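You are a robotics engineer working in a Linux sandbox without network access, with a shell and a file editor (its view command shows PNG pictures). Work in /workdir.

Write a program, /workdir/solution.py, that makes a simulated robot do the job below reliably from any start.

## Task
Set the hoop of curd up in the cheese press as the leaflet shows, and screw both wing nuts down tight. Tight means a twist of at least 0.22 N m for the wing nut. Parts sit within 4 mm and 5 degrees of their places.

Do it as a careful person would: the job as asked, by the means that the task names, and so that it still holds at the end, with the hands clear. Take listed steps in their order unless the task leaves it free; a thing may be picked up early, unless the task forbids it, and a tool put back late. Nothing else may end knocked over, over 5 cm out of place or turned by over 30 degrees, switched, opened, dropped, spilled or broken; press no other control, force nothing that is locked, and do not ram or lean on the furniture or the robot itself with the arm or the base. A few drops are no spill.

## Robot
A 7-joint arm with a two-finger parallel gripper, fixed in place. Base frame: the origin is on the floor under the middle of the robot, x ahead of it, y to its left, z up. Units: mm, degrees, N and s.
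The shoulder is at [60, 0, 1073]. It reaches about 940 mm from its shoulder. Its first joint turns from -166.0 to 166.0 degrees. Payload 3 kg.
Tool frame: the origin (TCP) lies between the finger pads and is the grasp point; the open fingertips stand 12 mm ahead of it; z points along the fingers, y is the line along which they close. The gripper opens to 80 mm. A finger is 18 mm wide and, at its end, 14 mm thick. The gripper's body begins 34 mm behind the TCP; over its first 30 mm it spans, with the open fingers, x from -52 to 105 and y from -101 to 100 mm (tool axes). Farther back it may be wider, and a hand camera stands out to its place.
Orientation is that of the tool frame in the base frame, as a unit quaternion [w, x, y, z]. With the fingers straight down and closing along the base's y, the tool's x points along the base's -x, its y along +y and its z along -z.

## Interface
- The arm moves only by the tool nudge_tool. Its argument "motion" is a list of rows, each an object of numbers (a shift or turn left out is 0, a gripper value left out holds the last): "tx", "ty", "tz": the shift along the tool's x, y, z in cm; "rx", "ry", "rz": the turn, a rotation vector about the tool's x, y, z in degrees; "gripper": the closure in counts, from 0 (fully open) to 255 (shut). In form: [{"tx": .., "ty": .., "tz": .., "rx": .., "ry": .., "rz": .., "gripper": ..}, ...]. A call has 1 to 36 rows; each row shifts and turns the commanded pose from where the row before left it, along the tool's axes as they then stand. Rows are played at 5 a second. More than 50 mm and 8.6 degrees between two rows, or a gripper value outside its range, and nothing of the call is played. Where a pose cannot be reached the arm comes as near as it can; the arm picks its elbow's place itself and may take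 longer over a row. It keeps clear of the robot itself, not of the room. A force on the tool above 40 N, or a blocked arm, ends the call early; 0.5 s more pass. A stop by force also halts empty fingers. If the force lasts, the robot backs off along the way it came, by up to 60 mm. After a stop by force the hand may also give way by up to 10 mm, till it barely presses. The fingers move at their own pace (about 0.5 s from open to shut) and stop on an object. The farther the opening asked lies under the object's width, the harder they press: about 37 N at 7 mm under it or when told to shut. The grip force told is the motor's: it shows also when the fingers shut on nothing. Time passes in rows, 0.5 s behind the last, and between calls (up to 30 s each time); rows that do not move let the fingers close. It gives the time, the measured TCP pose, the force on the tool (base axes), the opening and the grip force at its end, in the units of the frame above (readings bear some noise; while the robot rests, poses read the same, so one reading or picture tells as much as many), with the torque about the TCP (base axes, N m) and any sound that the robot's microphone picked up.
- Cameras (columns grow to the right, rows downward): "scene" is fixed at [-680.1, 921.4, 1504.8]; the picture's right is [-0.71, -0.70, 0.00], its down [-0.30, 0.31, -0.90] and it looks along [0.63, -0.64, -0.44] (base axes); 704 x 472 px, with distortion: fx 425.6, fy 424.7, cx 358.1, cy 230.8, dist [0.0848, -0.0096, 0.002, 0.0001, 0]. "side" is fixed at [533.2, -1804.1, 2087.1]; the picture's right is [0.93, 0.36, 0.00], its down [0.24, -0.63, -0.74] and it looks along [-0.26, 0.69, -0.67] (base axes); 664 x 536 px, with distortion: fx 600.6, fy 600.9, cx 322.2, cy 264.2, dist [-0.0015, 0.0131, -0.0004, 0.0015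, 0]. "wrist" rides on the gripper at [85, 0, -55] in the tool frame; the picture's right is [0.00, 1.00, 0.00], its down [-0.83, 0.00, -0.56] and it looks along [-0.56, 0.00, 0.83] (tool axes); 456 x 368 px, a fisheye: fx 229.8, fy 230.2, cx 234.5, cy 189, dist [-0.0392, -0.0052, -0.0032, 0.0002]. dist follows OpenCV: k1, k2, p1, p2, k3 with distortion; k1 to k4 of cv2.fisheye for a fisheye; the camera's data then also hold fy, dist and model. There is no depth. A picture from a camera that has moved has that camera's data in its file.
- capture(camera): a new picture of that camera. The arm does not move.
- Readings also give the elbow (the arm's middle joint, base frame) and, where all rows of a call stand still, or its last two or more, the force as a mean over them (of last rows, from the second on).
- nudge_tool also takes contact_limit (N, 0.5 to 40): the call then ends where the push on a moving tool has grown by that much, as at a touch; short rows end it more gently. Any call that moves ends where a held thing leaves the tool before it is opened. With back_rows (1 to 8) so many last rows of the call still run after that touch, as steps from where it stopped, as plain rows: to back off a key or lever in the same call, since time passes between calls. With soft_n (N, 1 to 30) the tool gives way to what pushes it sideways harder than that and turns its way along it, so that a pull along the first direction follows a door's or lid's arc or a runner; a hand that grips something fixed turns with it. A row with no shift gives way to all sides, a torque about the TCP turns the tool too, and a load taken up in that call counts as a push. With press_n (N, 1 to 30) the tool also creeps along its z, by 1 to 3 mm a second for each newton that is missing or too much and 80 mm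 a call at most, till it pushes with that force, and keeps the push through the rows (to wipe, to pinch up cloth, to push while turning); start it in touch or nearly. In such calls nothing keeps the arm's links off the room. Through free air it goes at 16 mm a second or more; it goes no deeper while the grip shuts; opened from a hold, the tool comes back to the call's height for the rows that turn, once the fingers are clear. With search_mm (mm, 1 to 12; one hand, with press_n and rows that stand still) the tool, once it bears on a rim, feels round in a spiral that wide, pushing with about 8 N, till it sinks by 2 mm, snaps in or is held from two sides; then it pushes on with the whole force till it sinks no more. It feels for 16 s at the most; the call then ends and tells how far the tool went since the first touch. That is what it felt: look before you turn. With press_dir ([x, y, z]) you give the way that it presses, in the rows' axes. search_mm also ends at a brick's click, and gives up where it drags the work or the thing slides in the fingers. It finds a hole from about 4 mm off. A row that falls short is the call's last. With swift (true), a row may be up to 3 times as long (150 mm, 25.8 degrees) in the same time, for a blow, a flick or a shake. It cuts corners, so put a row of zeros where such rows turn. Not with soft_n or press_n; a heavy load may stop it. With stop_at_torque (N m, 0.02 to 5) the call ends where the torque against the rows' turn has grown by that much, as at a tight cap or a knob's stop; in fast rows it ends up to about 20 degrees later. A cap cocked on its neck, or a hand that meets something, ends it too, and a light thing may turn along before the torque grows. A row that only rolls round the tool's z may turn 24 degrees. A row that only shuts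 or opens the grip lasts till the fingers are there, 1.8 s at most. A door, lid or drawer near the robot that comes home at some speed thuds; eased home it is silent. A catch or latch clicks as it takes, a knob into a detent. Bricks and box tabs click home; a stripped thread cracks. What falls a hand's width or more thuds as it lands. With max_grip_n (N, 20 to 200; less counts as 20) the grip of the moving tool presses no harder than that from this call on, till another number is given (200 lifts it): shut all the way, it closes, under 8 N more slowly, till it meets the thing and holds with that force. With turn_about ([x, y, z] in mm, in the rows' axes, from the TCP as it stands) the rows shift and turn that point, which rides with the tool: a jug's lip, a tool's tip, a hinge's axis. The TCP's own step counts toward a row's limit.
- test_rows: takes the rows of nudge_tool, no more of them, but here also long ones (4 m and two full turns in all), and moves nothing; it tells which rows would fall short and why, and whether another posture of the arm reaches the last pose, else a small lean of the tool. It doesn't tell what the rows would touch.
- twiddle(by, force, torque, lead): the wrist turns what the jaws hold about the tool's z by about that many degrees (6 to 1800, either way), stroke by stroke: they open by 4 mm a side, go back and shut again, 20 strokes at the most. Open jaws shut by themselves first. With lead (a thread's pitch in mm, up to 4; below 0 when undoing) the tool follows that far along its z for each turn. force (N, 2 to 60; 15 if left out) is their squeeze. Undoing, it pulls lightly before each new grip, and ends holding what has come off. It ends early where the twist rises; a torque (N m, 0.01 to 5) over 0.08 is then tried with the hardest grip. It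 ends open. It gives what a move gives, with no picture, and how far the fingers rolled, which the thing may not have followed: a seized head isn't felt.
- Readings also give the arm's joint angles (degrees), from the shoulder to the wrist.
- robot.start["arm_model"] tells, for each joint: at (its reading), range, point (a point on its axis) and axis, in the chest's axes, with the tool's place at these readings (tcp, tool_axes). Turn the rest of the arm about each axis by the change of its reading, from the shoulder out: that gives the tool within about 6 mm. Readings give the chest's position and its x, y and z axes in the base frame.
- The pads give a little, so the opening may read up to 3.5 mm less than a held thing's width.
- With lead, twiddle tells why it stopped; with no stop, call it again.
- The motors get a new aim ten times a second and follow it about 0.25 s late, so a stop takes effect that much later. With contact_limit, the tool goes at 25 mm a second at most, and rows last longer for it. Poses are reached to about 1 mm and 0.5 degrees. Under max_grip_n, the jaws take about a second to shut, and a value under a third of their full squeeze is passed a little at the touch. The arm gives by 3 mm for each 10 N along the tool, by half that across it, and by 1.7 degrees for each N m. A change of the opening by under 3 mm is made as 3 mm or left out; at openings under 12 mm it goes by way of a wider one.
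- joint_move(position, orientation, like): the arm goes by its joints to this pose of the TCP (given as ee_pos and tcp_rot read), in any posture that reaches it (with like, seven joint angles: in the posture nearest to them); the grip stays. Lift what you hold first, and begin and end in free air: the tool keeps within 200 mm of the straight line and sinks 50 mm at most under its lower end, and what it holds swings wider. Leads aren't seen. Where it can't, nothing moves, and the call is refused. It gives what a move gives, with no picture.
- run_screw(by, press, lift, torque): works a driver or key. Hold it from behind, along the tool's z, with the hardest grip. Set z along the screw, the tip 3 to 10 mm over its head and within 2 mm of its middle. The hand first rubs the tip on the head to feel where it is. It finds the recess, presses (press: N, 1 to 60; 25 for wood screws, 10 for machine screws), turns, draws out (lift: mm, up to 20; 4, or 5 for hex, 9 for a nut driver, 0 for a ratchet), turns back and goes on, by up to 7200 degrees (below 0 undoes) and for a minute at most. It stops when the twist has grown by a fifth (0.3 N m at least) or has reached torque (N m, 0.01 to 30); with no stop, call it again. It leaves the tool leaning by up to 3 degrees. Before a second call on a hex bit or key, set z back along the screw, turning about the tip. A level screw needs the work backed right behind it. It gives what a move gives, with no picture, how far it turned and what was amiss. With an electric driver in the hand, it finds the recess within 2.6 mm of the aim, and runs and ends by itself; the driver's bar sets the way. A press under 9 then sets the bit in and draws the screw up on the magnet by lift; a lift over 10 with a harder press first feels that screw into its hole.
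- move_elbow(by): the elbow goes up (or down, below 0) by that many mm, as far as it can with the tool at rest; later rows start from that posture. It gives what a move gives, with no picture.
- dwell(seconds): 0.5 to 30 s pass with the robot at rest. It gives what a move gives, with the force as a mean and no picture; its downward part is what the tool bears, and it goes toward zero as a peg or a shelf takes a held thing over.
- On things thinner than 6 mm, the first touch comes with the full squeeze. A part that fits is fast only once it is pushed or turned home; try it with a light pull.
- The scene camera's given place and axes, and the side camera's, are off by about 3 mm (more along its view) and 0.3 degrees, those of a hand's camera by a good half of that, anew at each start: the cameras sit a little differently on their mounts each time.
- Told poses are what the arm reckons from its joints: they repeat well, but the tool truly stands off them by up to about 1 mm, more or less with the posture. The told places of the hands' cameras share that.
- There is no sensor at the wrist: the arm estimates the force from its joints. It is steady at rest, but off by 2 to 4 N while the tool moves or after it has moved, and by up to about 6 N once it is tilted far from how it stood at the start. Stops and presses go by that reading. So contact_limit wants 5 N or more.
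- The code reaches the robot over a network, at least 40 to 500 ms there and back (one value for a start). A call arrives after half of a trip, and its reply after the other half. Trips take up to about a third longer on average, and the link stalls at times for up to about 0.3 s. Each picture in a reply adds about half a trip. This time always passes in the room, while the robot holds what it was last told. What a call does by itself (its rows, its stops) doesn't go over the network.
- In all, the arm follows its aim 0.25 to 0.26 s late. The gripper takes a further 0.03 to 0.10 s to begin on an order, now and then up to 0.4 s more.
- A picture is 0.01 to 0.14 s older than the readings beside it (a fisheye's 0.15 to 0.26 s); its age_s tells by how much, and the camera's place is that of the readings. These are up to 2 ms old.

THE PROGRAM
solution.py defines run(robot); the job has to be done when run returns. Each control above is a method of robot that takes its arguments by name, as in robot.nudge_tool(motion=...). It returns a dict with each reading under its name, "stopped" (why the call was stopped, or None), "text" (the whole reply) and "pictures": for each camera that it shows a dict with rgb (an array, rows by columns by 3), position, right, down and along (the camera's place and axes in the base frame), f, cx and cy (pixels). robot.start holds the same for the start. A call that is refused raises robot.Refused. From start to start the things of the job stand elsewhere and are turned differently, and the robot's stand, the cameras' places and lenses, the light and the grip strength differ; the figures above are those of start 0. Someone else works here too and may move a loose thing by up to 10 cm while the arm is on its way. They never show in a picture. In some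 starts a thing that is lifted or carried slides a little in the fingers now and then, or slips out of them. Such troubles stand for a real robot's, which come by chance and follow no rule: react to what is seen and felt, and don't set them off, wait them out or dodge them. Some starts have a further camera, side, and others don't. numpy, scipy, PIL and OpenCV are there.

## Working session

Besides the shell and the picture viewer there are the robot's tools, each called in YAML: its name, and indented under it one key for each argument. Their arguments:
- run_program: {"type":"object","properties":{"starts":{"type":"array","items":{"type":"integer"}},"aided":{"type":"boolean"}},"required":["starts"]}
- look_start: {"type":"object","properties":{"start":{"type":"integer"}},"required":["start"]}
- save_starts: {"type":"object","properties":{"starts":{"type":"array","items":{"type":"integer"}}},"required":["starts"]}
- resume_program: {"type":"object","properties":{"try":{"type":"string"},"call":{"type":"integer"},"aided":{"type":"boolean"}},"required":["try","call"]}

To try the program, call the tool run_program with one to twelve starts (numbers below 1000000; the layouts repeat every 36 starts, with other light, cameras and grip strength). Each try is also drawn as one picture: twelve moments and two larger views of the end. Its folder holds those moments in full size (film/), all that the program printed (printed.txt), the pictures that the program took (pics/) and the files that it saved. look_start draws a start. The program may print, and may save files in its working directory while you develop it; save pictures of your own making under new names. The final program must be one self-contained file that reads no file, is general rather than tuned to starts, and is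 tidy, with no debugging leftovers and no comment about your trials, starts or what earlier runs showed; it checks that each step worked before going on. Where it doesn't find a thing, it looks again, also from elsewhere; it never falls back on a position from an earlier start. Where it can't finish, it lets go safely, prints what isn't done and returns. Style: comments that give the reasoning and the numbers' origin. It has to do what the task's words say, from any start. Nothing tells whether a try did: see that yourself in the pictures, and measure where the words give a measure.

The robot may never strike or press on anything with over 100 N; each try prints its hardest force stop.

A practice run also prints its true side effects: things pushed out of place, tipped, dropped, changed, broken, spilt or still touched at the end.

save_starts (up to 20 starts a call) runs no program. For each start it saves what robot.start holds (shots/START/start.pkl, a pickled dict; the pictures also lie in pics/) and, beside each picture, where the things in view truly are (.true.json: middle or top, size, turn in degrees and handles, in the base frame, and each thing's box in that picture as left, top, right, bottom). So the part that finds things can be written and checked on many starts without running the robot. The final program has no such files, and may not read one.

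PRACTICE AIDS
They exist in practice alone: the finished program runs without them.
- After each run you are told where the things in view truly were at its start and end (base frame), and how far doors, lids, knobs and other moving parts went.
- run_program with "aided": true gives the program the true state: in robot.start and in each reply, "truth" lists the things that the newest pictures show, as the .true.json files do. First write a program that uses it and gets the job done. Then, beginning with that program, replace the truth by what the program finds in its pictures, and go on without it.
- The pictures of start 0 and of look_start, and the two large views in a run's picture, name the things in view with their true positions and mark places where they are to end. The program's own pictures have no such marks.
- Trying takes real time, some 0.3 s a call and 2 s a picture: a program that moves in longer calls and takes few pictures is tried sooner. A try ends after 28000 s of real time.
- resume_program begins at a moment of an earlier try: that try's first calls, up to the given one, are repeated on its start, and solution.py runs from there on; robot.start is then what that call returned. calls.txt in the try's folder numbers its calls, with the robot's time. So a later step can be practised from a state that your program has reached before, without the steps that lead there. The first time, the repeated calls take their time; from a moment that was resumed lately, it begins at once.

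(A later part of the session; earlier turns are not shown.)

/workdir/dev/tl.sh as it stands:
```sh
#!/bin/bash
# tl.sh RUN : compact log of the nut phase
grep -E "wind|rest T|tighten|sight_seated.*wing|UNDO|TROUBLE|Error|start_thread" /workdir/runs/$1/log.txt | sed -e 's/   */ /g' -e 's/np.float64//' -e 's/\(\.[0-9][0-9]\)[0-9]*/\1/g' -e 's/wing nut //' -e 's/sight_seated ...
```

run_program:
  starts: [119,135,155,165,168,171,175,161,174,172,146,177]

```text
start 119: the program ran to its end; ended at 657 s after 341 calls; force stops 0; side effects: none; picture: runs/034_start119/film.png
truly, at the start (base frame, mm): press base middle [590.0, 414.0, 862.0], turned -45.0 degrees; drip pan middle [488.0, 566.0, 760.0], turned -45.0 degrees; drain cup middle [284.0, 513.0, 766.0], turned 143.0 degrees; cheese hoop middle [363.0, 636.0, 797.0], turned -159.0 degrees; follower disc middle [853.0, 148.0, 760.0], turned 24.0 degrees; pusher block middle [673.0, 132.0, 770.0], turned -86.0 degrees; cross bar middle [520.0, 286.0, 761.0], turned -45.0 degrees; press spring middle [763.0, 371.0, 767.0], turned -80.0 degrees; brass collar middle [643.0, 255.0, 768.0], turned -45.0 degrees; press spring middle [901.0, 212.0, 755.0], turned -82.0 degrees; brass collar middle [682.0, 216.0, 768.0], turned -45.0 degrees; wing nut middle [771.0, 298.0, 764.0], turned -129.0 degrees; wing nut middle [755.0, 76.0, 750.0], turned 51.0 degrees; parts board middle [562.0, 385.0, 755.0], turned -45.0 degrees
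truly, at the end (base frame, mm): press base middle [590.0, 414.0, 862.0], turned -45.0 degrees; drip pan middle [590.0, 412.0, 785.0], turned -48.0 degrees; drain cup middle [591.0, 414.0, 795.0], turned 142.0 degrees; cheese hoop middle [590.0, 415.0, 831.0], turned -144.0 degrees; follower disc middle [591.0, 414.0, 866.0], turned 10.0 degrees; pusher block middle [592.0, 414.0, 888.0], turned -86.0 degrees; cross bar middle [591.0, 413.0, 915.0], turned -45.0 degrees; press spring middle [761.0, 367.0, 767.0], turned -90.0 degrees; brass collar middle [643.0, 255.0, 768.0], turned -45.0 degrees; press spring middle [901.0, 212.0, 755.0], turned -82.0 degrees; brass collar middle [682.0, 216.0, 768.0], turned -45.0 degrees; wing nut middle [771.0, 298.0, 764.0], turned -129.0 degrees; wing nut middle [755.0, 76.0, 750.0], turned 51.0 degrees; parts board middle [562.0, 385.0, 755.0], turned -45.0 degrees
spring: no way to bring the spring to its place
spring: no way to bring the spring to its place
spring: no way to bring the spring to its place
spring: no way to bring the spring to its place
spring: the spring isn't in the fingers
spring: no way to bring the spring to its place
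Stopped: no way to bring the spring to its place. Not done: spring, spring, collar, collar, wing nut, wing nut, tightening the nuts.

start 135: the program ran to its end; ended at 2910 s after 1310 calls; force stops 0; side effects: press nut on the floor; picture: runs/034_start135/film.png
truly, at the start (base frame, mm): press base middle [599.0, 262.0, 862.0], turned -45.0 degrees; drip pan middle [496.0, 414.0, 760.0], turned -45.0 degrees; drain cup middle [411.0, 301.0, 766.0], turned -45.0 degrees; cheese hoop middle [333.0, 436.0, 797.0], turned 17.0 degrees; follower disc middle [826.0, 100.0, 772.0], turned -45.0 degrees; pusher block middle [773.0, -7.0, 770.0], turned 79.0 degrees; cross bar middle [529.0, 135.0, 761.0], turned -45.0 degrees; brass collar middle [652.0, 104.0, 768.0], turned -45.0 degrees; press spring middle [740.0, -84.0, 755.0], turned -64.0 degrees; brass collar middle [691.0, 65.0, 768.0], turned -45.0 degrees; wing nut middle [642.0, 22.0, 764.0], turned -45.0 degrees; wing nut middle [906.0, 75.0, 752.0], turned -97.0 degrees
truly, at the end (base frame, mm): press base middle [599.0, 264.0, 862.0], turned -45.0 degrees; drip pan middle [598.0, 263.0, 785.0], turned 78.0 degrees; drain cup middle [599.0, 265.0, 795.0], turned -43.0 degrees; cheese hoop middle [599.0, 265.0, 831.0], turned 18.0 degrees; follower disc middle [598.0, 265.0, 866.0], turned -30.0 degrees; pusher block middle [599.0, 265.0, 888.0], turned 79.0 degrees; cross bar middle [599.0, 264.0, 915.0], turned -45.0 degrees; press spring middle [657.0, 206.0, 939.0], turned -1.0 degrees; press spring middle [541.0, 322.0, 939.0], turned -62.0 degrees; brass collar middle [657.0, 206.0, 958.0], turned -45.0 degrees; wing nut middle [641.0, 175.0, 10.0], turned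 34.0 degrees; wing nut middle [542.0, 322.0, 974.0], turned 116.0 degrees; parts board middle [571.0, 234.0, 755.0], turned -45.0 degrees
wing nut: the wing nut isn't in the fingers
wing nut: the wing nut isn't where it was seen
wing nut: the wing nut isn't where it was seen
wing nut: the wing nut isn't in sight
wing nut: the wing nut isn't in sight
wing nut: the wing nut isn't in sight
wing nut: the wing nut isn't in sight
Stopped: the wing nut isn't in sight. Not done: wing nut, tightening the nuts.

start 155: the program ran to its end; ended at 1144 s after 800 calls; force stops 0; side effects: none; picture: runs/034_start155/film.png
truly, at the start (base frame, mm): press base middle [590.0, 414.0, 862.0], turned -45.0 degrees; drip pan middle [488.0, 566.0, 760.0], turned -45.0 degrees; drain cup middle [284.0, 513.0, 766.0], turned 143.0 degrees; cheese hoop middle [363.0, 636.0, 797.0], turned -159.0 degrees; follower disc middle [853.0, 148.0, 760.0], turned 24.0 degrees; pusher block middle [673.0, 132.0, 770.0], turned -86.0 degrees; cross bar middle [520.0, 286.0, 761.0], turned -45.0 degrees; press spring middle [763.0, 371.0, 767.0], turned -80.0 degrees; brass collar middle [643.0, 255.0, 768.0], turned -45.0 degrees; press spring middle [901.0, 212.0, 755.0], turned -82.0 degrees; brass collar middle [682.0, 216.0, 768.0], turned -45.0 degrees; wing nut middle [771.0, 298.0, 764.0], turned -129.0 degrees; wing nut middle [755.0, 76.0, 750.0], turned 51.0 degrees; parts board middle [562.0, 385.0, 755.0], turned -45.0 degrees
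truly, at the end (base frame, mm): press base middle [582.0, 419.0, 862.0], turned -45.0 degrees; drip pan middle [581.0, 418.0, 785.0], turned -48.0 degrees; drain cup middle [583.0, 419.0, 794.0], turned 141.0 degrees; cheese hoop middle [582.0, 418.0, 830.0], turned -159.0 degrees; follower disc middle [583.0, 418.0, 865.0], turned 4.0 degrees; pusher block middle [583.0, 418.0, 887.0], turned -87.0 degrees; cross bar middle [583.0, 419.0, 914.0], turned -46.0 degrees; press spring middle [525.0, 477.0, 938.0], turned -81.0 degrees; brass collar middle [525.0, 477.0, 957.0], turned -48.0 degrees; press spring middle [640.0, 360.0, 937.0], turned -84.0 degrees; brass collar middle [640.0, 361.0, 956.0], turned -48.0 degrees; wing nut middle [525.0, 477.0, 973.0], turned -90.0 degrees; wing nut middle [640.0, 361.0, 972.0], turned 114.0 degrees; parts board middle [563.0, 385.0, 755.0], turned -45.0 degrees

start 165: the program ran to its end; ended at 1063 s after 788 calls; force stops 0; side effects: none; picture: runs/034_start165/film.png
truly, at the start (base frame, mm): press base middle [484.0, 378.0, 862.0], turned -45.0 degrees; drip pan middle [382.0, 530.0, 760.0], turned -45.0 degrees; drain cup middle [297.0, 417.0, 766.0], turned -45.0 degrees; cheese hoop middle [244.0, 589.0, 797.0], turned -94.0 degrees; follower disc middle [725.0, 104.0, 766.0], turned -126.0 degrees; pusher block middle [798.0, 172.0, 758.0], turned 10.0 degrees; cross bar middle [414.0, 251.0, 761.0], turned -45.0 degrees; press spring middle [523.0, 31.0, 749.0], turned 133.0 degrees; brass collar middle [537.0, 219.0, 768.0], turned -45.0 degrees; press spring middle [729.0, 268.0, 767.0], turned 174.0 degrees; brass collar middle [576.0, 181.0, 768.0], turned -45.0 degrees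; wing nut middle [677.0, 224.0, 764.0], turned 158.0 degrees; wing nut middle [652.0, 42.0, 750.0], turned 77.0 degrees; parts board middle [456.0, 350.0, 755.0], turned -45.0 degrees
truly, at the end (base frame, mm): press base middle [482.0, 376.0, 862.0], turned -44.0 degrees; drip pan middle [480.0, 376.0, 785.0], turned 109.0 degrees; drain cup middle [482.0, 376.0, 794.0], turned -46.0 degrees; cheese hoop middle [481.0, 375.0, 830.0], turned -94.0 degrees; follower disc middle [481.0, 375.0, 865.0], turned -140.0 degrees; pusher block middle [481.0, 375.0, 887.0], turned 10.0 degrees; cross bar middle [482.0, 375.0, 914.0], turned -44.0 degrees; press spring middle [541.0, 318.0, 938.0], turned 132.0 degrees; brass collar middle [540.0, 319.0, 957.0], turned -44.0 degrees; press spring middle [423.0, 432.0, 938.0], turned 161.0 degrees; brass collar middle [422.0, 432.0, 956.0], turned -47.0 degrees; wing nut middle [423.0, 433.0, 972.0], turned -32.0 degrees; wing nut middle [540.0, 319.0, 973.0], turned -112.0 degrees; parts board middle [456.0, 350.0, 755.0], turned -45.0 degrees

start 168: the program ran to its end; ended at 1044 s after 733 calls; force stops 0; side effects: none; picture: runs/034_start168/film.png
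truly, at the start (base frame, mm): press base middle [660.0, -125.0, 862.0], turned -90.0 degrees; drip pan middle [695.0, 55.0, 760.0], turned -90.0 degrees; drain cup middle [555.0, 35.0, 766.0], turned -90.0 degrees; cheese hoop middle [573.0, 182.0, 797.0], turned -168.0 degrees; follower disc middle [739.0, -424.0, 772.0], turned 57.0 degrees; pusher block middle [614.0, -425.0, 770.0], turned 173.0 degrees; cross bar middle [520.0, -165.0, 761.0], turned -90.0 degrees; press spring middle [475.0, -356.0, 767.0], turned -119.0 degrees; brass collar middle [585.0, -275.0, 768.0], turned -90.0 degrees; press spring middle [748.0, -335.0, 767.0], turned -36.0 degrees; brass collar middle [585.0, -330.0, 768.0], turned -90.0 degrees; wing nut middle [520.0, -325.0, 764.0], turned -90.0 degrees; wing nut middle [555.0, -475.0, 750.0], turned 7.0 degrees
truly, at the end (base frame, mm): press base middle [656.0, -126.0, 862.0], turned -91.0 degrees; drip pan middle [656.0, -126.0, 785.0], turned -27.0 degrees; drain cup middle [656.0, -126.0, 794.0], turned -93.0 degrees; cheese hoop middle [656.0, -127.0, 830.0], turned -149.0 degrees; follower disc middle [656.0, -126.0, 865.0], turned 25.0 degrees; pusher block middle [656.0, -126.0, 887.0], turned 172.0 degrees; cross bar middle [655.0, -125.0, 914.0], turned -91.0 degrees; press spring middle [657.0, -44.0, 938.0], turned -120.0 degrees; brass collar middle [655.0, -208.0, 957.0], turned -106.0 degrees; press spring middle [654.0, -208.0, 938.0], turned -39.0 degrees; brass collar middle [658.0, -44.0, 957.0], turned -93.0 degrees; wing nut middle [658.0, -44.0, 972.0], turned 29.0 degrees; wing nut middle [654.0, -208.0, 973.0], turned 104.0 degrees; parts board middle [620.0, -125.0, 755.0], turned -90.0 degrees
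wing nut: the wing nut isn't in the fingers

start 171: the program ran to its end; ended at 1097 s after 792 calls; force stops 0; side effects: none; picture: runs/034_start171/film.png
truly, at the start (base frame, mm): press base middle [599.0, 262.0, 862.0], turned -45.0 degrees; drip pan middle [496.0, 414.0, 760.0], turned -45.0 degrees; drain cup middle [411.0, 301.0, 766.0], turned -45.0 degrees; cheese hoop middle [333.0, 436.0, 797.0], turned 17.0 degrees; follower disc middle [826.0, 100.0, 772.0], turned -45.0 degrees; pusher block middle [773.0, -7.0, 770.0], turned 79.0 degrees; cross bar middle [529.0, 135.0, 761.0], turned -45.0 degrees; press spring middle [887.0, 164.0, 749.0], turned 138.0 degrees; brass collar middle [652.0, 104.0, 768.0], turned -45.0 degrees; press spring middle [740.0, -84.0, 755.0], turned -64.0 degrees; brass collar middle [691.0, 65.0, 768.0], turned -45.0 degrees; wing nut middle [642.0, 22.0, 764.0], turned -45.0 degrees; wing nut middle [906.0, 75.0, 752.0], turned -97.0 degrees
truly, at the end (base frame, mm): press base middle [596.0, 259.0, 862.0], turned -47.0 degrees; drip pan middle [595.0, 260.0, 785.0], turned 27.0 degrees; drain cup middle [596.0, 260.0, 794.0], turned 147.0 degrees; cheese hoop middle [597.0, 259.0, 830.0], turned 17.0 degrees; follower disc middle [597.0, 259.0, 865.0], turned -62.0 degrees; pusher block middle [597.0, 260.0, 887.0], turned 77.0 degrees; cross bar middle [596.0, 259.0, 914.0], turned -47.0 degrees; press spring middle [652.0, 199.0, 938.0], turned -4.0 degrees; brass collar middle [540.0, 319.0, 957.0], turned -50.0 degrees; press spring middle [541.0, 319.0, 938.0], turned -66.0 degrees; brass collar middle [653.0, 199.0, 957.0], turned -50.0 degrees; wing nut middle [540.0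, 319.0, 972.0], turned 70.0 degrees; wing nut middle [652.0, 199.0, 973.0], turned 129.0 degrees; parts board middle [570.0, 234.0, 755.0], turned -45.0 degrees
wing nut: the nut isn't on its rod

start 175: the program ran to its end; ended at 1397 s after 851 calls; force stops 1, the hardest at 83 N; side effects: none; picture: runs/034_start175/film.png
truly, at the start (base frame, mm): press base middle [626.0, 378.0, 862.0], turned -45.0 degrees; drip pan middle [523.0, 530.0, 760.0], turned -45.0 degrees; drain cup middle [438.0, 417.0, 766.0], turned -45.0 degrees; cheese hoop middle [391.0, 528.0, 797.0], turned -45.0 degrees; follower disc middle [909.0, 165.0, 768.0], turned -131.0 degrees; pusher block middle [793.0, 32.0, 758.0], turned -28.0 degrees; cross bar middle [555.0, 251.0, 761.0], turned -45.0 degrees; press spring middle [549.0, 150.0, 749.0], turned 135.0 degrees; brass collar middle [679.0, 219.0, 768.0], turned -45.0 degrees; press spring middle [671.0, 125.0, 767.0], turned -149.0 degrees; brass collar middle [718.0, 180.0, 768.0], turned -45.0 degrees; wing nut middle [850.0, 93.0, 752.0], turned 98.0 degrees; wing nut middle [783.0, 174.0, 764.0], turned -107.0 degrees; parts board middle [598.0, 350.0, 755.0], turned -45.0 degrees
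truly, at the end (base frame, mm): press base middle [624.0, 377.0, 862.0], turned -46.0 degrees; drip pan middle [624.0, 377.0, 785.0], turned 55.0 degrees; drain cup middle [624.0, 377.0, 794.0], turned -45.0 degrees; cheese hoop middle [625.0, 376.0, 830.0], turned -46.0 degrees; follower disc middle [625.0, 374.0, 865.0], turned 178.0 degrees; pusher block middle [625.0, 375.0, 887.0], turned -46.0 degrees; cross bar middle [625.0, 377.0, 914.0], turned -46.0 degrees; press spring middle [682.0, 318.0, 938.0], turned -15.0 degrees; brass collar middle [567.0, 436.0, 957.0], turned -30.0 degrees; press spring middle [568.0, 435.0, 938.0], turned -152.0 degrees; brass collar middle [681.0, 318.0, 957.0], turned -50.0 degrees; wing nut middle [681.0, 318.0, 972.0], turned -20.0 degrees; wing nut middle [567.0, 436.0, 973.0], turned -55.0 degrees; parts board middle [597.0, 350.0, 755.0], turned -45.0 degrees
follower: stopped on the way: out of reach
follower: the follower isn't in the fingers
pusher block: the pusher block doesn't sit right

start 161: the program ran to its end; ended at 400 s after 261 calls; force stops 0; side effects: none; picture: runs/034_start161/film.png
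truly, at the start (base frame, mm): press base middle [590.0, 343.0, 862.0], turned -45.0 degrees; drip pan middle [400.0, 583.0, 760.0], turned -49.0 degrees; drain cup middle [403.0, 382.0, 766.0], turned -45.0 degrees; cheese hoop middle [331.0, 464.0, 797.0], turned 48.0 degrees; follower disc middle [791.0, 202.0, 772.0], turned -73.0 degrees; pusher block middle [791.0, 31.0, 758.0], turned 80.0 degrees; cross bar middle [520.0, 216.0, 761.0], turned -45.0 degrees; press spring middle [688.0, 25.0, 767.0], turned -131.0 degrees; brass collar middle [643.0, 184.0, 768.0], turned -45.0 degrees; press spring middle [698.0, 98.0, 767.0], turned 164.0 degrees; brass collar middle [682.0, 145.0, 768.0], turned -45.0 degrees; wing nut middle [633.0, 103.0, 764.0], turned -45.0 degrees; wing nut middle [887.0, 124.0, 752.0], turned 101.0 degrees; parts board middle [562.0, 315.0, 755.0], turned -45.0 degrees
truly, at the end (base frame, mm): press base middle [590.0, 343.0, 862.0], turned -45.0 degrees; drip pan middle [590.0, 343.0, 785.0], turned 28.0 degrees; drain cup middle [590.0, 342.0, 795.0], turned 150.0 degrees; cheese hoop middle [590.0, 343.0, 831.0], turned 49.0 degrees; follower disc middle [589.0, 343.0, 866.0], turned -87.0 degrees; pusher block middle [589.0, 343.0, 888.0], turned 154.0 degrees; cross bar middle [535.0, 284.0, 761.0], turned -44.0 degrees; press spring middle [688.0, 25.0, 767.0], turned -131.0 degrees; brass collar middle [643.0, 184.0, 768.0], turned -45.0 degrees; press spring middle [698.0, 98.0, 767.0], turned 164.0 degrees; brass collar middle [682.0, 145.0, 768.0], turned -45.0 degrees; wing nut middle [633.0, 103.0, 764.0], turned -45.0 degrees; wing nut middle [887.0, 124.0, 752.0], turned 101.0 degrees; parts board middle [562.0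, 315.0, 755.0], turned -45.0 degrees
cross bar: the cross bar isn't in the fingers
cross bar: the cross bar isn't in the fingers
cross bar: no way to grip the cross bar
cross bar: no way to grip the cross bar
cross bar: no way to grip the cross bar
cross bar: no way to grip the cross bar
Stopped: no way to grip the cross bar. Not done: cross bar, spring, spring, collar, collar, wing nut, wing nut, tightening the nuts.

start 174: the program ran to its end; ended at 457 s after 289 calls; force stops 0; side effects: press spring on the floor; picture: runs/034_start174/film.png
truly, at the start (base frame, mm): press base middle [661.0, 414.0, 862.0], turned -45.0 degrees; drip pan middle [559.0, 566.0, 760.0], turned -45.0 degrees; drain cup middle [474.0, 453.0, 766.0], turned -45.0 degrees; cheese hoop middle [451.0, 648.0, 797.0], turned -168.0 degrees; follower disc middle [907.0, 233.0, 772.0], turned -156.0 degrees; pusher block middle [801.0, 289.0, 770.0], turned 43.0 degrees; cross bar middle [590.0, 286.0, 761.0], turned -45.0 degrees; press spring middle [514.0, 257.0, 749.0], turned -44.0 degrees; brass collar middle [714.0, 255.0, 768.0], turned -45.0 degrees; press spring middle [836.0, 96.0, 755.0], turned 118.0 degrees; brass collar middle [753.0, 216.0, 768.0], turned -45.0 degrees; wing nut middle [879.0, 137.0, 752.0], turned 152.0 degrees; wing nut middle [728.0, 151.0, 764.0], turned -129.0 degrees; parts board middle [633.0, 385.0, 755.0], turned -45.0 degrees
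truly, at the end (base frame, mm): 
cross bar: the cross bar isn't in the fingers
cross bar: no way to grip the cross bar
cross bar: no way to grip the cross bar
cross bar: no way to grip the cross bar
cross bar: no way to grip the cross bar
cross bar: no way to grip the cross bar
Stopped: no way to grip the cross bar. Not done: cross bar, spring, spring, collar, collar, wing nut, wing nut, tightening the nuts.

start 172: the program ran to its end; ended at 1195 s after 745 calls; force stops 0; side effects: none; picture: runs/034_start172/film.png
truly, at the start (base frame, mm): press base middle [530.0, 442.0, 862.0], turned 127.0 degrees; drip pan middle [382.0, 601.0, 760.0], turned -45.0 degrees; drain cup middle [297.0, 488.0, 766.0], turned -45.0 degrees; cheese hoop middle [223.0, 623.0, 797.0], turned 28.0 degrees; follower disc middle [670.0, 295.0, 772.0], turned -176.0 degrees; pusher block middle [755.0, 191.0, 758.0], turned -9.0 degrees; cross bar middle [414.0, 322.0, 761.0], turned -45.0 degrees; press spring middle [477.0, 146.0, 749.0], turned 133.0 degrees; brass collar middle [537.0, 290.0, 768.0], turned -45.0 degrees; press spring middle [696.0, 167.0, 755.0], turned 31.0 degrees; brass collar middle [576.0, 251.0, 768.0], turned -45.0 degrees; wing nut middle [595.0, 170.0, 764.0], turned 73.0 degrees; wing nut middle [634.0, 93.0, 752.0], turned -25.0 degrees; parts board middle [456.0, 421.0, 755.0], turned -45.0 degrees
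truly, at the end (base frame, mm): press base middle [526.0, 444.0, 862.0], turned 124.0 degrees; drip pan middle [524.0, 443.0, 785.0], turned -86.0 degrees; drain cup middle [525.0, 444.0, 794.0], turned -53.0 degrees; cheese hoop middle [526.0, 445.0, 830.0], turned 18.0 degrees; follower disc middle [526.0, 445.0, 865.0], turned -172.0 degrees; pusher block middle [526.0, 444.0, 887.0], turned -6.0 degrees; cross bar middle [526.0, 444.0, 914.0], turned -56.0 degrees; press spring middle [572.0, 376.0, 938.0], turned 167.0 degrees; brass collar middle [481.0, 512.0, 957.0], turned -109.0 degrees; press spring middle [481.0, 512.0, 938.0], turned 15.0 degrees; brass collar middle [572.0, 375.0, 957.0], turned -60.0 degrees; wing nut middle [480.0, 512.0, 972.0], turned -102.0 degrees; wing nut middle [572.0, 376.0, 973.0], turned 40.0 degrees; parts board middle [456.0, 421.0, 755.0], turned -45.0 degrees
pusher block: the pusher block isn't in the fingers

start 146: the program ran to its end; ended at 929 s after 671 calls; force stops 0; side effects: none; picture: runs/034_start146/film.png
truly, at the start (base frame, mm): press base middle [626.0, 378.0, 862.0], turned -45.0 degrees; drip pan middle [523.0, 530.0, 760.0], turned -45.0 degrees; drain cup middle [438.0, 417.0, 766.0], turned -45.0 degrees; cheese hoop middle [325.0, 477.0, 797.0], turned 24.0 degrees; follower disc middle [935.0, 166.0, 766.0], turned -21.0 degrees; pusher block middle [788.0, 145.0, 770.0], turned -45.0 degrees; cross bar middle [555.0, 251.0, 761.0], turned -45.0 degrees; press spring middle [434.0, 259.0, 749.0], turned -49.0 degrees; brass collar middle [679.0, 219.0, 768.0], turned -45.0 degrees; press spring middle [760.0, 223.0, 767.0], turned -45.0 degrees; brass collar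 middle [718.0, 180.0, 768.0], turned -45.0 degrees; wing nut middle [749.0, 121.0, 764.0], turned -45.0 degrees; wing nut middle [807.0, 69.0, 752.0], turned 30.0 degrees; parts board middle [598.0, 350.0, 755.0], turned -45.0 degrees
truly, at the end (base frame, mm): press base middle [627.0, 379.0, 862.0], turned -46.0 degrees; drip pan middle [626.0, 379.0, 785.0], turned 42.0 degrees; drain cup middle [626.0, 380.0, 794.0], turned -48.0 degrees; cheese hoop middle [627.0, 380.0, 830.0], turned 23.0 degrees; follower disc middle [627.0, 380.0, 865.0], turned -37.0 degrees; pusher block middle [627.0, 381.0, 887.0], turned -47.0 degrees; cross bar middle [628.0, 379.0, 914.0], turned -46.0 degrees; press spring middle [684.0, 320.0, 938.0], turned -80.0 degrees; brass collar middle [570.0, 438.0, 957.0], turned -62.0 degrees; press spring middle [570.0, 439.0, 938.0], turned -47.0 degrees; brass collar middle [684.0, 321.0, 957.0], turned -53.0 degrees; wing nut middle [570.0, 438.0, 973.0], turned -45.0 degrees; wing nut middle [684.0, 320.0, 972.0], turned -173.0 degrees; parts board middle [598.0, 350.0, 755.0], turned -45.0 degrees

start 177: the program ran to its end; ended at 1236 s after 910 calls; force stops 0; side effects: none; picture: runs/034_start177/film.png
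truly, at the start (base frame, mm): press base middle [590.0, 343.0, 862.0], turned -45.0 degrees; drip pan middle [488.0, 495.0, 760.0], turned -45.0 degrees; drain cup middle [377.0, 397.0, 766.0], turned -89.0 degrees; cheese hoop middle [392.0, 584.0, 797.0], turned -48.0 degrees; follower disc middle [847.0, 187.0, 772.0], turned 172.0 degrees; pusher block middle [808.0, 37.0, 762.0], turned -144.0 degrees; cross bar middle [520.0, 216.0, 761.0], turned -45.0 degrees; press spring middle [750.0, 285.0, 767.0], turned -29.0 degrees; brass collar middle [643.0, 184.0, 768.0], turned -45.0 degrees; press spring middle [783.0, -2.0, 755.0], turned -26.0 degrees; brass collar middle [682.0, 145.0, 768.0], turned -45.0 degrees; wing nut middle [730.0, 204.0, 764.0], turned -27.0 degrees; wing nut middle [746.0, 108.0, 764.0], turned -123.0 degrees; parts board middle [562.0, 315.0, 755.0], turned -45.0 degrees
truly, at the end (base frame, mm): press base middle [592.0, 344.0, 862.0], turned -45.0 degrees; drip pan middle [591.0, 345.0, 785.0], turned -42.0 degrees; drain cup middle [592.0, 345.0, 794.0], turned -88.0 degrees; cheese hoop middle [592.0, 345.0, 830.0], turned -45.0 degrees; follower disc middle [591.0, 345.0, 865.0], turned -173.0 degrees; pusher block middle [591.0, 345.0, 887.0], turned 70.0 degrees; cross bar middle [592.0, 345.0, 914.0], turned -46.0 degrees; press spring middle [534.0, 403.0, 938.0], turned -32.0 degrees; brass collar middle [535.0, 402.0, 957.0], turned -49.0 degrees; press spring middle [649.0, 286.0, 937.0], turned -34.0 degrees; brass collar middle [650.0, 286.0, 956.0], turned -62.0 degrees; wing nut middle [650.0, 286.0, 972.0], turned -97.0 degrees; wing nut middle [534.0, 402.0, 973.0], turned -75.0 degrees; parts board middle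 [563.0, 315.0, 755.0], turned -45.0 degrees; leaflet middle [735.0, 522.0, 873.0], turned -43.0 degrees; lamp chimney middle [612.0, 364.0, 601.0], turned -45.0 degrees
follower: the follower isn't in the fingers
cross bar: the cross bar isn't in the fingers
```

```bash
cd /workdir; cat dev/lg.sh; for r in 161 174; do echo == $r; sed -n '/done pusher block/,$p' runs/034_start$r/log.txt | grep -v "^     " | cut -c1-190 | head -42; done
```

```text
#!/bin/bash
# lg.sh run from-pattern [n] : compact log
cut -c1-330 /workdir/runs/$1/log.txt | sed -e "s/stopped in row \([0-9]*\): the force.*/row \1/" -e 's/; the commanded pose is now the measured one//' -e 's/press base //' -e 's/nudge_tool //' -e 's/   */ /g' | cut -c1-170 | sed -n "/$2/,\$p" | head -${3:-60}
== 161
[ 113  169.6] put_in ==== done pusher block 
[ 113  169.6] decide cross bar tilt0 at[  40.3 -100.3    8.8] lean0 pitch0 cost103.0 gap47 press=False steps1 
[ 117  175.0] relocate cross bar tilt0.0 at[518.6 217.  760.7] moved 1.5 
[ 121  181.3] pick gap 29.7 F[ 0.9 -0.7 -1. ] 
[ 122  183.5]    nudge_tool {} STOP stopped in row 8: the held thing left the tool; the commanded pose is now the measured one F [1.7, -0.2, 2.0] T [0.05, 0.24, -0.08] gap 0.0 q [ 58.  10. -
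[ 123  184.5] check_grip TROUBLE the cross bar isn't in the fingers
[ 123  184.5] put_in TROUBLE the cross bar isn't in the fingers
[ 136  201.5] sight_press True press base tilt0.0 at[591.3 343.1 861.8] 
[ 136  201.5] survey 
[ 136  201.5] decide cross bar tilt0 at[ -81.2 -129.2    8.7] lean14 pitch14 cost1.1 gap47 press=True steps1 
[ 140  209.4] relocate cross bar tilt0.0 at[411.8 281.7 760.7] moved 1.5 
[ 144  216.3] pick gap 29.7 F[-0.7 -0.9  0.7] 
[ 145  219.5]    nudge_tool {} STOP stopped in row 12: the held thing left the tool; the commanded pose is now the measured one F [1.5, -1.6, 1.5] T [0.1, 0.19, 0.03] gap 0.0 q [ 56.  18. -2
[ 146  220.5] check_grip TROUBLE the cross bar isn't in the fingers
[ 149  223.6] sight_press True press base tilt0.0 at[589.4 343.3 861.6] 
[ 149  223.6] sight_seated score 0.04 cross bar tilt1.2 at[589.2 343.6 914.5] in press [  0.2  -0.1 154.1] 
[ 153  230.5] sight_press True press base tilt0.0 at[591.4 344.3 861.7] 
[ 153  230.5] sight_seated score 0.11 cross bar tilt0.6 at[592.4 345.5 917.1] in press [  0.2  -1.5 156.6] 
[ 157  236.1] sight_press True press base tilt0.0 at[590.  342.7 861.7] 
[ 157  236.1] sight_seated score 0.06 cross bar tilt3.6 at[589.9 343.5 915.4] in press [  0.1  -0.5 154.9] 
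[ 157  236.1] sits_right False 
[ 157  236.1] put_in TROUBLE the cross bar isn't in the fingers
[ 170  252.1] sight_press True press base tilt0.0 at[590.6 342.5 861.9] 
[ 170  252.1] survey 
[ 170  252.1] decide None 
[ 182  273.8] relocate cross bar tilt0.0 at[534.6 284.7 760.3] moved 0.7 
[ 182  273.8] decide None 
[ 182  273.8] shove TROUBLE no way to grip the cross bar
[ 182  273.8] pick TROUBLE no way to grip the cross bar
[ 182  273.8] put_in TROUBLE no way to grip the cross bar
[ 195  291.9] sight_press True press base tilt0.0 at[590.4 342.7 861.8] 
[ 195  291.9] survey 
[ 195  291.9] decide None 
[ 207  313.1] relocate cross bar tilt0.0 at[534.5 284.8 760.3] moved 0.9 
[ 207  313.1] decide None 
[ 207  313.1] shove TROUBLE no way to grip the cross bar
[ 207  313.1] pick TROUBLE no way to grip the cross bar
[ 207  313.1] put_in TROUBLE no way to grip the cross bar
[ 220  331.1] sight_press True press base tilt0.0 at[590.9 342.7 861.9] 
[ 220  331.1] survey 
[ 220  331.1] decide None 
[ 222  340.7]    joint_move {} STOP None F [0.4, -1.4, 1.4] T [-0.05, 0.11, -0.12] gap 25.8 q [  38.  -16.  -10.  140.   -3.   56. -105.]
== 174
[ 134  203.4] put_in ==== done pusher block 
[ 134  203.4] decide cross bar tilt0 at[ 39.9 -99.6   8.9] lean0 pitch0 cost105.0 gap47 press=False steps1 
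[ 138  208.4] relocate cross bar tilt0.1 at[591.4 285.1 761. ] moved 2.4 
[ 142  215.0] pick gap 29.6 F[-1.3 -0.1 -0.3] 
[ 143  216.5]    nudge_tool {} STOP stopped in row 4: the held thing left the tool; the commanded pose is now the measured one F [-0.2, 1.2, 1.2] T [-0.22, -0.08, 0.09] gap 0.0 q [  21.   25
[ 144  217.5] check_grip TROUBLE the cross bar isn't in the fingers
[ 144  217.5] put_in TROUBLE the cross bar isn't in the fingers
[ 157  234.0] sight_press True press base tilt0.0 at[662.  415.1 861.9] 
[ 157  234.0] survey 
[ 157  234.0] decide None 
[ 169  255.7] relocate cross bar tilt0.7 at[551.9 229.7 748.4] moved 0.8 
[ 169  255.7] decide None 
[ 175  272.0] shove to [  34.4 -172.7   -3.5] 
[ 187  286.0] relocate cross bar tilt0.4 at[550.  229.1 747.4] moved 18.3 
[ 187  286.0] decide None 
[ 187  286.0] shove TROUBLE no way to grip the cross bar
[ 187  286.0] pick TROUBLE no way to grip the cross bar
[ 187  286.0] put_in TROUBLE no way to grip the cross bar
[ 200  303.9] sight_press True press base tilt0.0 at[661.5 414.8 861.9] 
[ 200  303.9] survey 
[ 200  303.9] decide None 
[ 212  327.1] relocate cross bar tilt0.5 at[549.4 228.6 748.2] moved 4.0 
[ 212  327.1] decide None 
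[ 212  327.1] shove TROUBLE no way to grip the cross bar
[ 212  327.1] pick TROUBLE no way to grip the cross bar
[ 212  327.1] put_in TROUBLE no way to grip the cross bar
[ 225  344.8] sight_press True press base tilt0.0 at[661.8 414.9 861.9] 
[ 225  344.8] survey 
[ 225  344.8] decide None 
[ 237  367.4] relocate cross bar tilt0.3 at[549.3 228.5 748.3] moved 3.1 
[ 237  367.4] decide None 
[ 237  367.4] shove TROUBLE no way to grip the cross bar
[ 237  367.4] pick TROUBLE no way to grip the cross bar
[ 237  367.4] put_in TROUBLE no way to grip the cross bar
[ 250  385.1] sight_press True press base tilt0.0 at[661.3 415.  861.9] 
[ 250  385.1] survey 
[ 250  385.1] decide None 
[ 262  408.1] relocate cross bar tilt0.4 at[549.3 228.6 748.1] moved 2.5 cpu7.2
[ 262  408.1] decide None 
[ 262  408.1] shove TROUBLE no way to grip the cross bar
[ 262  408.1] pick TROUBLE no way to grip the cross bar
[ 262  408.1] put_in TROUBLE no way to grip the cross bar
```

View /workdir/runs/034_start174/film.png

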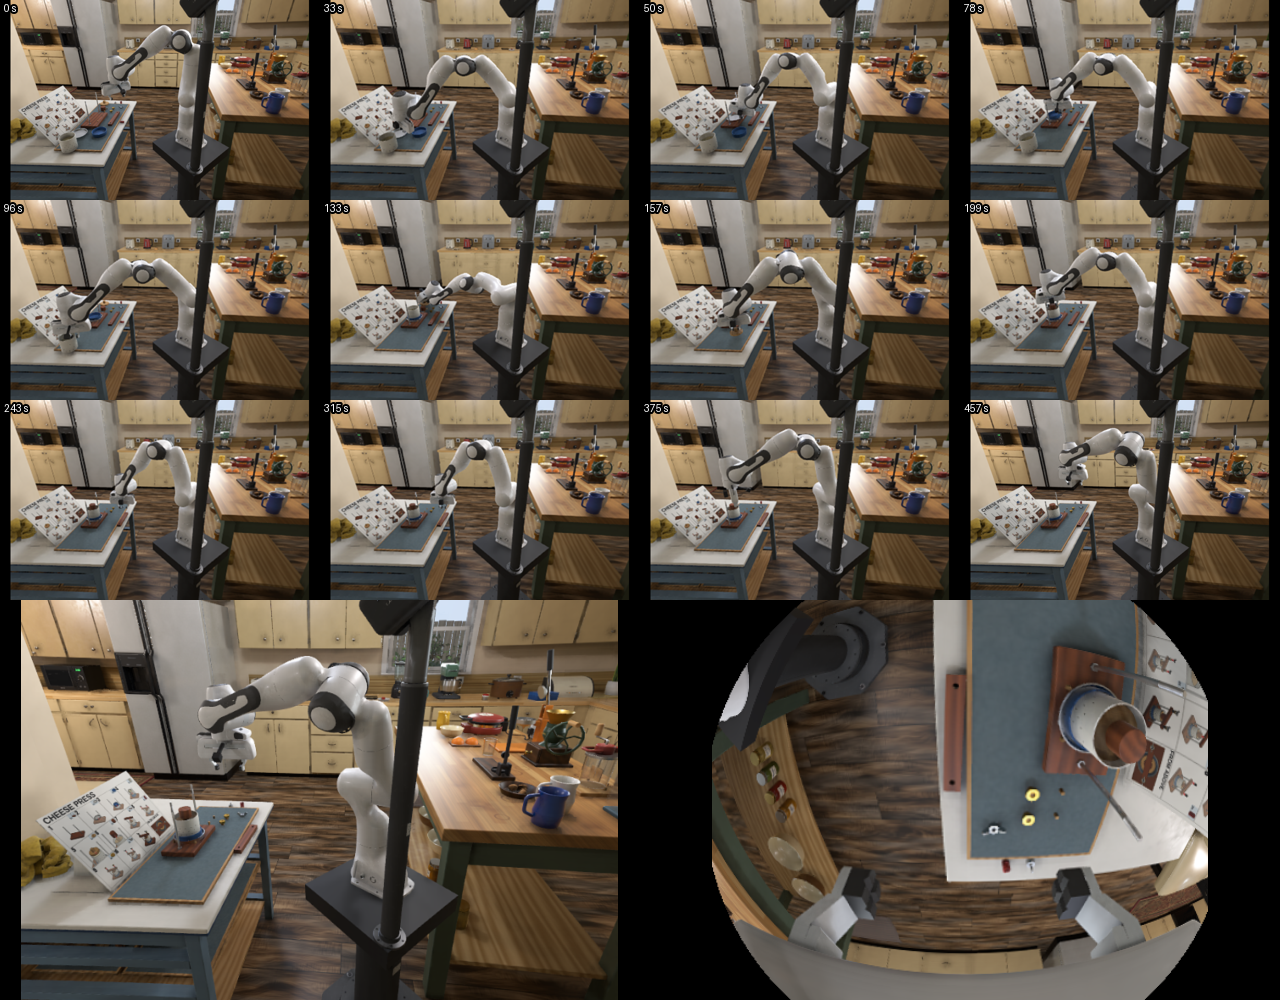

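```bash
cd /workdir; echo == 119; dev/lg.sh 034_start119 "done cross bar" 22; echo == 135;  sed -n '/done collar/,$p' runs/034_start135/log.txt | grep -E "decide|pick|gap|STOP|TROUBLE|relocate|lower|held" | cut -c1-200 | sed -n 5,36p
```

```text
== 119
[ 212 306.7] put_in ==== done cross bar cpu2.8
[ 212 306.7] decide spring tilt0 at[152.6 132.4 15. ] lean30 pitch30 cost2.4 gap35 press=True steps3 cpu5.8
[ 215 318.8] joint_move {} STOP None F [0.6, 0.1, 1.5] T [0.15, 0.15, -0.22] gap 34.5 q [ 66. -4. -43. 126. -4. 57. -81.]
[ 218 322.7] relocate spring tilt0.0 at[762.9 373.3 766.8] moved 5.0 
[ 222 329.9] pick gap 18.0 F[ 1.2 -0.3 0. ] cpu6.1
[ 222 329.9] put_in TROUBLE no way to bring the spring to its place
[ 223 347.3] {'contact_limit': 6} STOP row 11
[ 237 368.7] sight_press True tilt0.0 at[593. 412.7 861.7] 
[ 237 368.7] survey 
 spring tilt0.0 at[764.9 369.3 766.9]
 spring tilt0.0 at[902.9 209.3 755. ]
 collar tilt0.0 at[644.5 252.6 767.5]
 collar tilt0.0 at[683.2 213.6 767.6]
 wing nut tilt0.0 at[772.7 294.9 763.3]
 wing nut tilt89.0 at[755.8 73.7 749.7] cpu3.1
[ 237 368.7] decide spring tilt0 at[152.2 132.7 15. ] lean30 pitch30 cost2.4 gap35 press=True steps1 cpu3.9
[ 241 382.4] relocate spring tilt0.0 at[762.2 373.3 766.7] moved 4.8 
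[ 245 389.8] pick gap 18.0 F[ 1.9 -0.4 -0.1] cpu4.2
[ 245 389.8] put_in TROUBLE no way to bring the spring to its place
[ 246 406.8] {'contact_limit': 6} STOP row 11
[ 260 427.6] sight_press True tilt0.0 at[592.5 412.5 861.8] 
[ 260 427.6] survey 
== 135
[ 278  478.2]    nudge_tool {'contact_limit': 6} STOP stopped in row 5: the force on the tool changed by as much as was asked; the commanded pose now lies on the row's line, as far along as the tool g
[ 279  484.4]    nudge_tool {'press_n': 3, 'search_mm': 4} STOP stopped in row 2: it sank and bears again, or is held from two sides; the commanded pose is now the measured one F [0.2, -0.7, 1.7] T [0
[ 280  486.0] lower True off [ 0.6 -1.1 -0.2 -0.2  0.3 -0. ] F[0.  0.1 0.1] gap 23.3 q[   2.   22.   19.  107.   -9.   53. -110.] 
[ 285  492.0] decide wing nut tilt0 at[ 199.5 -100.    11.5] lean0 pitch0 cost0.0 gap37 press=True steps1 
[ 289  498.3] relocate wing nut tilt0.0 at[643.2  22.2 763.4] moved 2.2 
[ 292  504.4] gap 19.2 tool z 766.4
[ 293  506.4] gap 19.2 tool z 806.3
[ 293  506.4] pick gap 19.2 F[ 0.4 -0.6 -1.6] 
[ 294  509.7]    nudge_tool {} STOP stopped in row 12: the held thing left the tool; the commanded pose is now the measured one F [0.4, -0.1, 0.4] T [0.18, 0.24, -0.03] gap 0.0 q [  -3.   10.   22.  1
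[ 295  511.0] check_grip TROUBLE the wing nut isn't in the fingers
[ 306  528.4] put_in TROUBLE the wing nut isn't in the fingers
[ 319  550.3] decide wing nut tilt0 at[350.4 124.4  -0.4] lean20 pitch20 cost109.0 gap21 press=False steps1 
[ 323  565.1] relocate wing nut tilt0.0 at[906.   73.8 751.6] moved 0.5 
[ 326  571.1] gap 3.1 tool z 762.9
[ 327  573.1] gap 3.1 tool z 802.1
[ 327  573.1] pick gap 3.1 F[ 0.6  0.7 -2.1] 
[ 330  580.7] sight_held score 0.33 wing nut tilt0.3 at[384.  328.9 785.8] slid [ 0.1 -0.7  1.4 -0.1  0.1  0.1] 
[ 331  584.2] lower True off [ 0.9 -0.6  1.5 -0.2 -0.2  0. ] F[-0.5  1.2  0.4] gap 3.1 q[ 19.  23.  19. 144. -29.  16. -25.] 
[ 334  588.7] decide wing nut tilt0 at[-198.9  -64.8   11.7] lean0 pitch0 cost0.0 gap37 press=True steps1 
[ 338  592.8] relocate wing nut tilt0.0 at[386.  333.5 763.4] moved 5.0 
[ 342  600.0] gap 19.2 tool z 766.3
[ 343  601.9] gap 19.2 tool z 806.9
[ 343  601.9] pick gap 19.2 F[-1.4  0.7 -1.6] 
[ 346  606.6] sight_held score 0.66 wing nut tilt0.4 at[542.8 320.2 991.8] slid [-0.  -0.7 -0.4  0.2 -0.1  0.1] 
[ 352  614.9]    nudge_tool {'contact_limit': 6} STOP stopped in row 5: the force on the tool changed by as much as was asked; the commanded pose now lies on the row's line, as far along as the tool g
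[ 352  614.9] lower True off [-0.3 -0.3  0.5 -0.3 -0.1 -0.3] F[-0.4  0.6  1.1] gap 19.2 q[  4.  12.  30. 118.  -8.  52. -65.] 
[ 353  619.8] start_thread T[-0.06, 0.19, 0.11] F[ 0.2  1.3 -2.7] q7 94.2 held [ 0.1 -0.7 14.1] 
[ 372  646.1] grip_nut F[-3.3 -0.9  1.1] gap 19.2 q[ 10.  12.  24. 119.  -6.  50. -81.] 
[ 393  715.5] wind (1800, 22.5, 0) -> None T[0.0, 0.17, -0.03] F[-1.3  0.7 -0.2] gap 19.2 q7 -80.7 
[ 402  727.4] decide None 
[ 414  751.9] relocate None cpu5.7
[ 426  777.6] decide None 
```

```bash
cd /workdir; echo == 175; dev/lg.sh 034_start175 "done hoop" 40 | grep -v "^ [a-z]"; echo == 171; dev/tl.sh 034_start171 | head -14
```

```text
== 175
[ 80 139.9] put_in ==== done hoop 
[ 80 139.9] decide follower tilt14 at[351.5 88.4 16.3] lean32 pitch40 cost3.2 gap41 press=True steps1 
[ 84 148.6] relocate follower tilt12.6 at[909.7 163.8 767.5] moved 2.7 
[ 84 148.6] decide follower tilt13 at[351.7 91.1 15.7] lean30 pitch40 cost3.2 gap41 press=True steps1 
[ 87 158.9] relocate follower tilt15.2 at[908.5 164.9 767.6] moved 1.6 
[ 91 166.4] pick gap 23.2 F[-0.5 1.6 -0.6] cpu2.2
[ 94 171.7] move_elbow {'by': 200} STOP None F [0.4, -1.9, -1.7] T [0.32, 0.06, 0.14] gap 23.2 q [ -16. -2. 33. 119. 2. 63. -146.]
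[ 96 173.2] move_elbow {'by': 200} STOP None F [0.5, -2.2, -1.7] T [0.35, 0.09, 0.13] gap 23.2 q [ -16. -2. 33. 119. 2. 63. -146.]
[ 96 173.2] put_in TROUBLE stopped on the way: out of reach
[ 99 177.6] sight_held score 0.72 follower tilt0.1 at[409.2 444.9 795.8] slid [-0.5 0.2 -0.4 0. -0. 0. ] 
[ 100 181.2] {'contact_limit': 6} STOP row 11
[ 100 181.2] lower True off [-0.6 0. 0.6 -0.1 0. -0. ] F[-0.7 1.4 -1.1] gap 23.2 q[ 30. 41. 33. 115. -77. 64. -34.] 
[ 116 205.1] sight_press True tilt0.0 at[626.4 377.2 861.8] 
[ 116 205.1] survey 
[ 116 205.1] decide follower tilt0 at[-200.1 -65.4 20. ] lean0 pitch0 cost0.0 gap41 press=True steps1 
[ 120 215.9] relocate follower tilt0.0 at[409.2 444.7 771.9] moved 0.6 
[ 125 224.4] pick gap 23.6 F[ 1. 0.5 -0.3] 
[ 126 227.4] {} STOP stopped in row 10: the held thing left the tool F [0.6, -0.6, 1.7] T [0.18, 0.09, 0.09] gap 0.0 q [ 12. 16. 32. 108. -10. 59. 41.]
[ 127 228.6] check_grip TROUBLE the follower isn't in the fingers
[ 130 232.2] sight_press True tilt0.0 at[626.4 376.3 861.7] 
[ 130 232.2] sight_seated score 0.08 follower tilt0.3 at[628.7 376.9 866.1] in press [-1.2 -2.1 94.4] 
[ 134 238.8] sight_press True tilt0.0 at[625.7 377.8 861.8] 
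[ 134 238.8] sight_seated score 0.15 follower tilt0.2 at[626.1 379.2 866.3] in press [ 0.7 -1.3 94.4] 
[ 138 245.4] sight_press True tilt0.0 at[624.6 376.4 861.8] 
[ 138 245.4] sight_seated score 0.11 follower tilt0.1 at[625.1 376.5 865.9] in press [-0.3 -0.3 94.1] 
[ 138 245.4] sits_right False 
[ 138 245.4] put_in TROUBLE the follower isn't in the fingers
[ 151 265.6] sight_press True tilt0.0 at[626.2 376.8 861.8] 
[ 151 265.6] survey 
== 171

[ 297 417.9] start_thread T[-0.22, 0.13, 0.05] F[ 1. -1.9 -1.3] q7 73.5 held [-0.1 0.2 15.2] 
[ 302 422.5] see score 0.34 tilt1.0 at[540. 318.3 978. ] in press [ 82. -0.7 214.7] 
[ 309 429.1] see score 0.49 tilt2.1 at[539.9 320. 979.4] in press [ 83.3 0.5 216.1] 
[ 339 499.5] wind (1800, 22.5, 0) -> None T[0.03, 0.02, -0.1] F[-1.2 -1. 2.1] gap 18.9 q7 -104.9 
[ 348 508.2] see score 0.50 tilt1.4 at[538.3 319.3 973.4] in press [ 82. 1.3 210.1] 
[ 382 575.7] start_thread T[-0.13, 0.18, 0.02] F[0.9 2.1 4.7] q7 38.4 held [-0.1 0. 14.7] 
[ 387 580.3] see score 0.14 tilt0.8 at[655.9 202.7 970.3] in press [-82. 0. 207.3] 
[ 391 586.6] see score 0.19 tilt0.7 at[657.4 206.1 969.6] in press [-82.2 -0.1 206.3] 
[ 395 592.2] see score 0.20 tilt0.4 at[656.8 203. 971. ] in press [-82.1 0.1 207.7] 
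[ 402 600.5] see score 0.15 tilt1.6 at[660.2 210.2 960.7] in press [-81.8 -5.6 197.2] 
[ 464 704.0] start_thread T[-0.37, 0.1, -0.02] F[ 3.7 -6.1 0.3] q7 45.7 held [ 0.2 -0. 13.9] 
[ 469 709.3] see score 0.66 tilt1.9 at[654.7 202.7 979.4] in press [-81.9 -0.6 216.3] 
[ 476 715.8] see score 0.53 tilt0.4 at[654.9 203.6 980. ] in press [-82.7 0. 216.3] 
```

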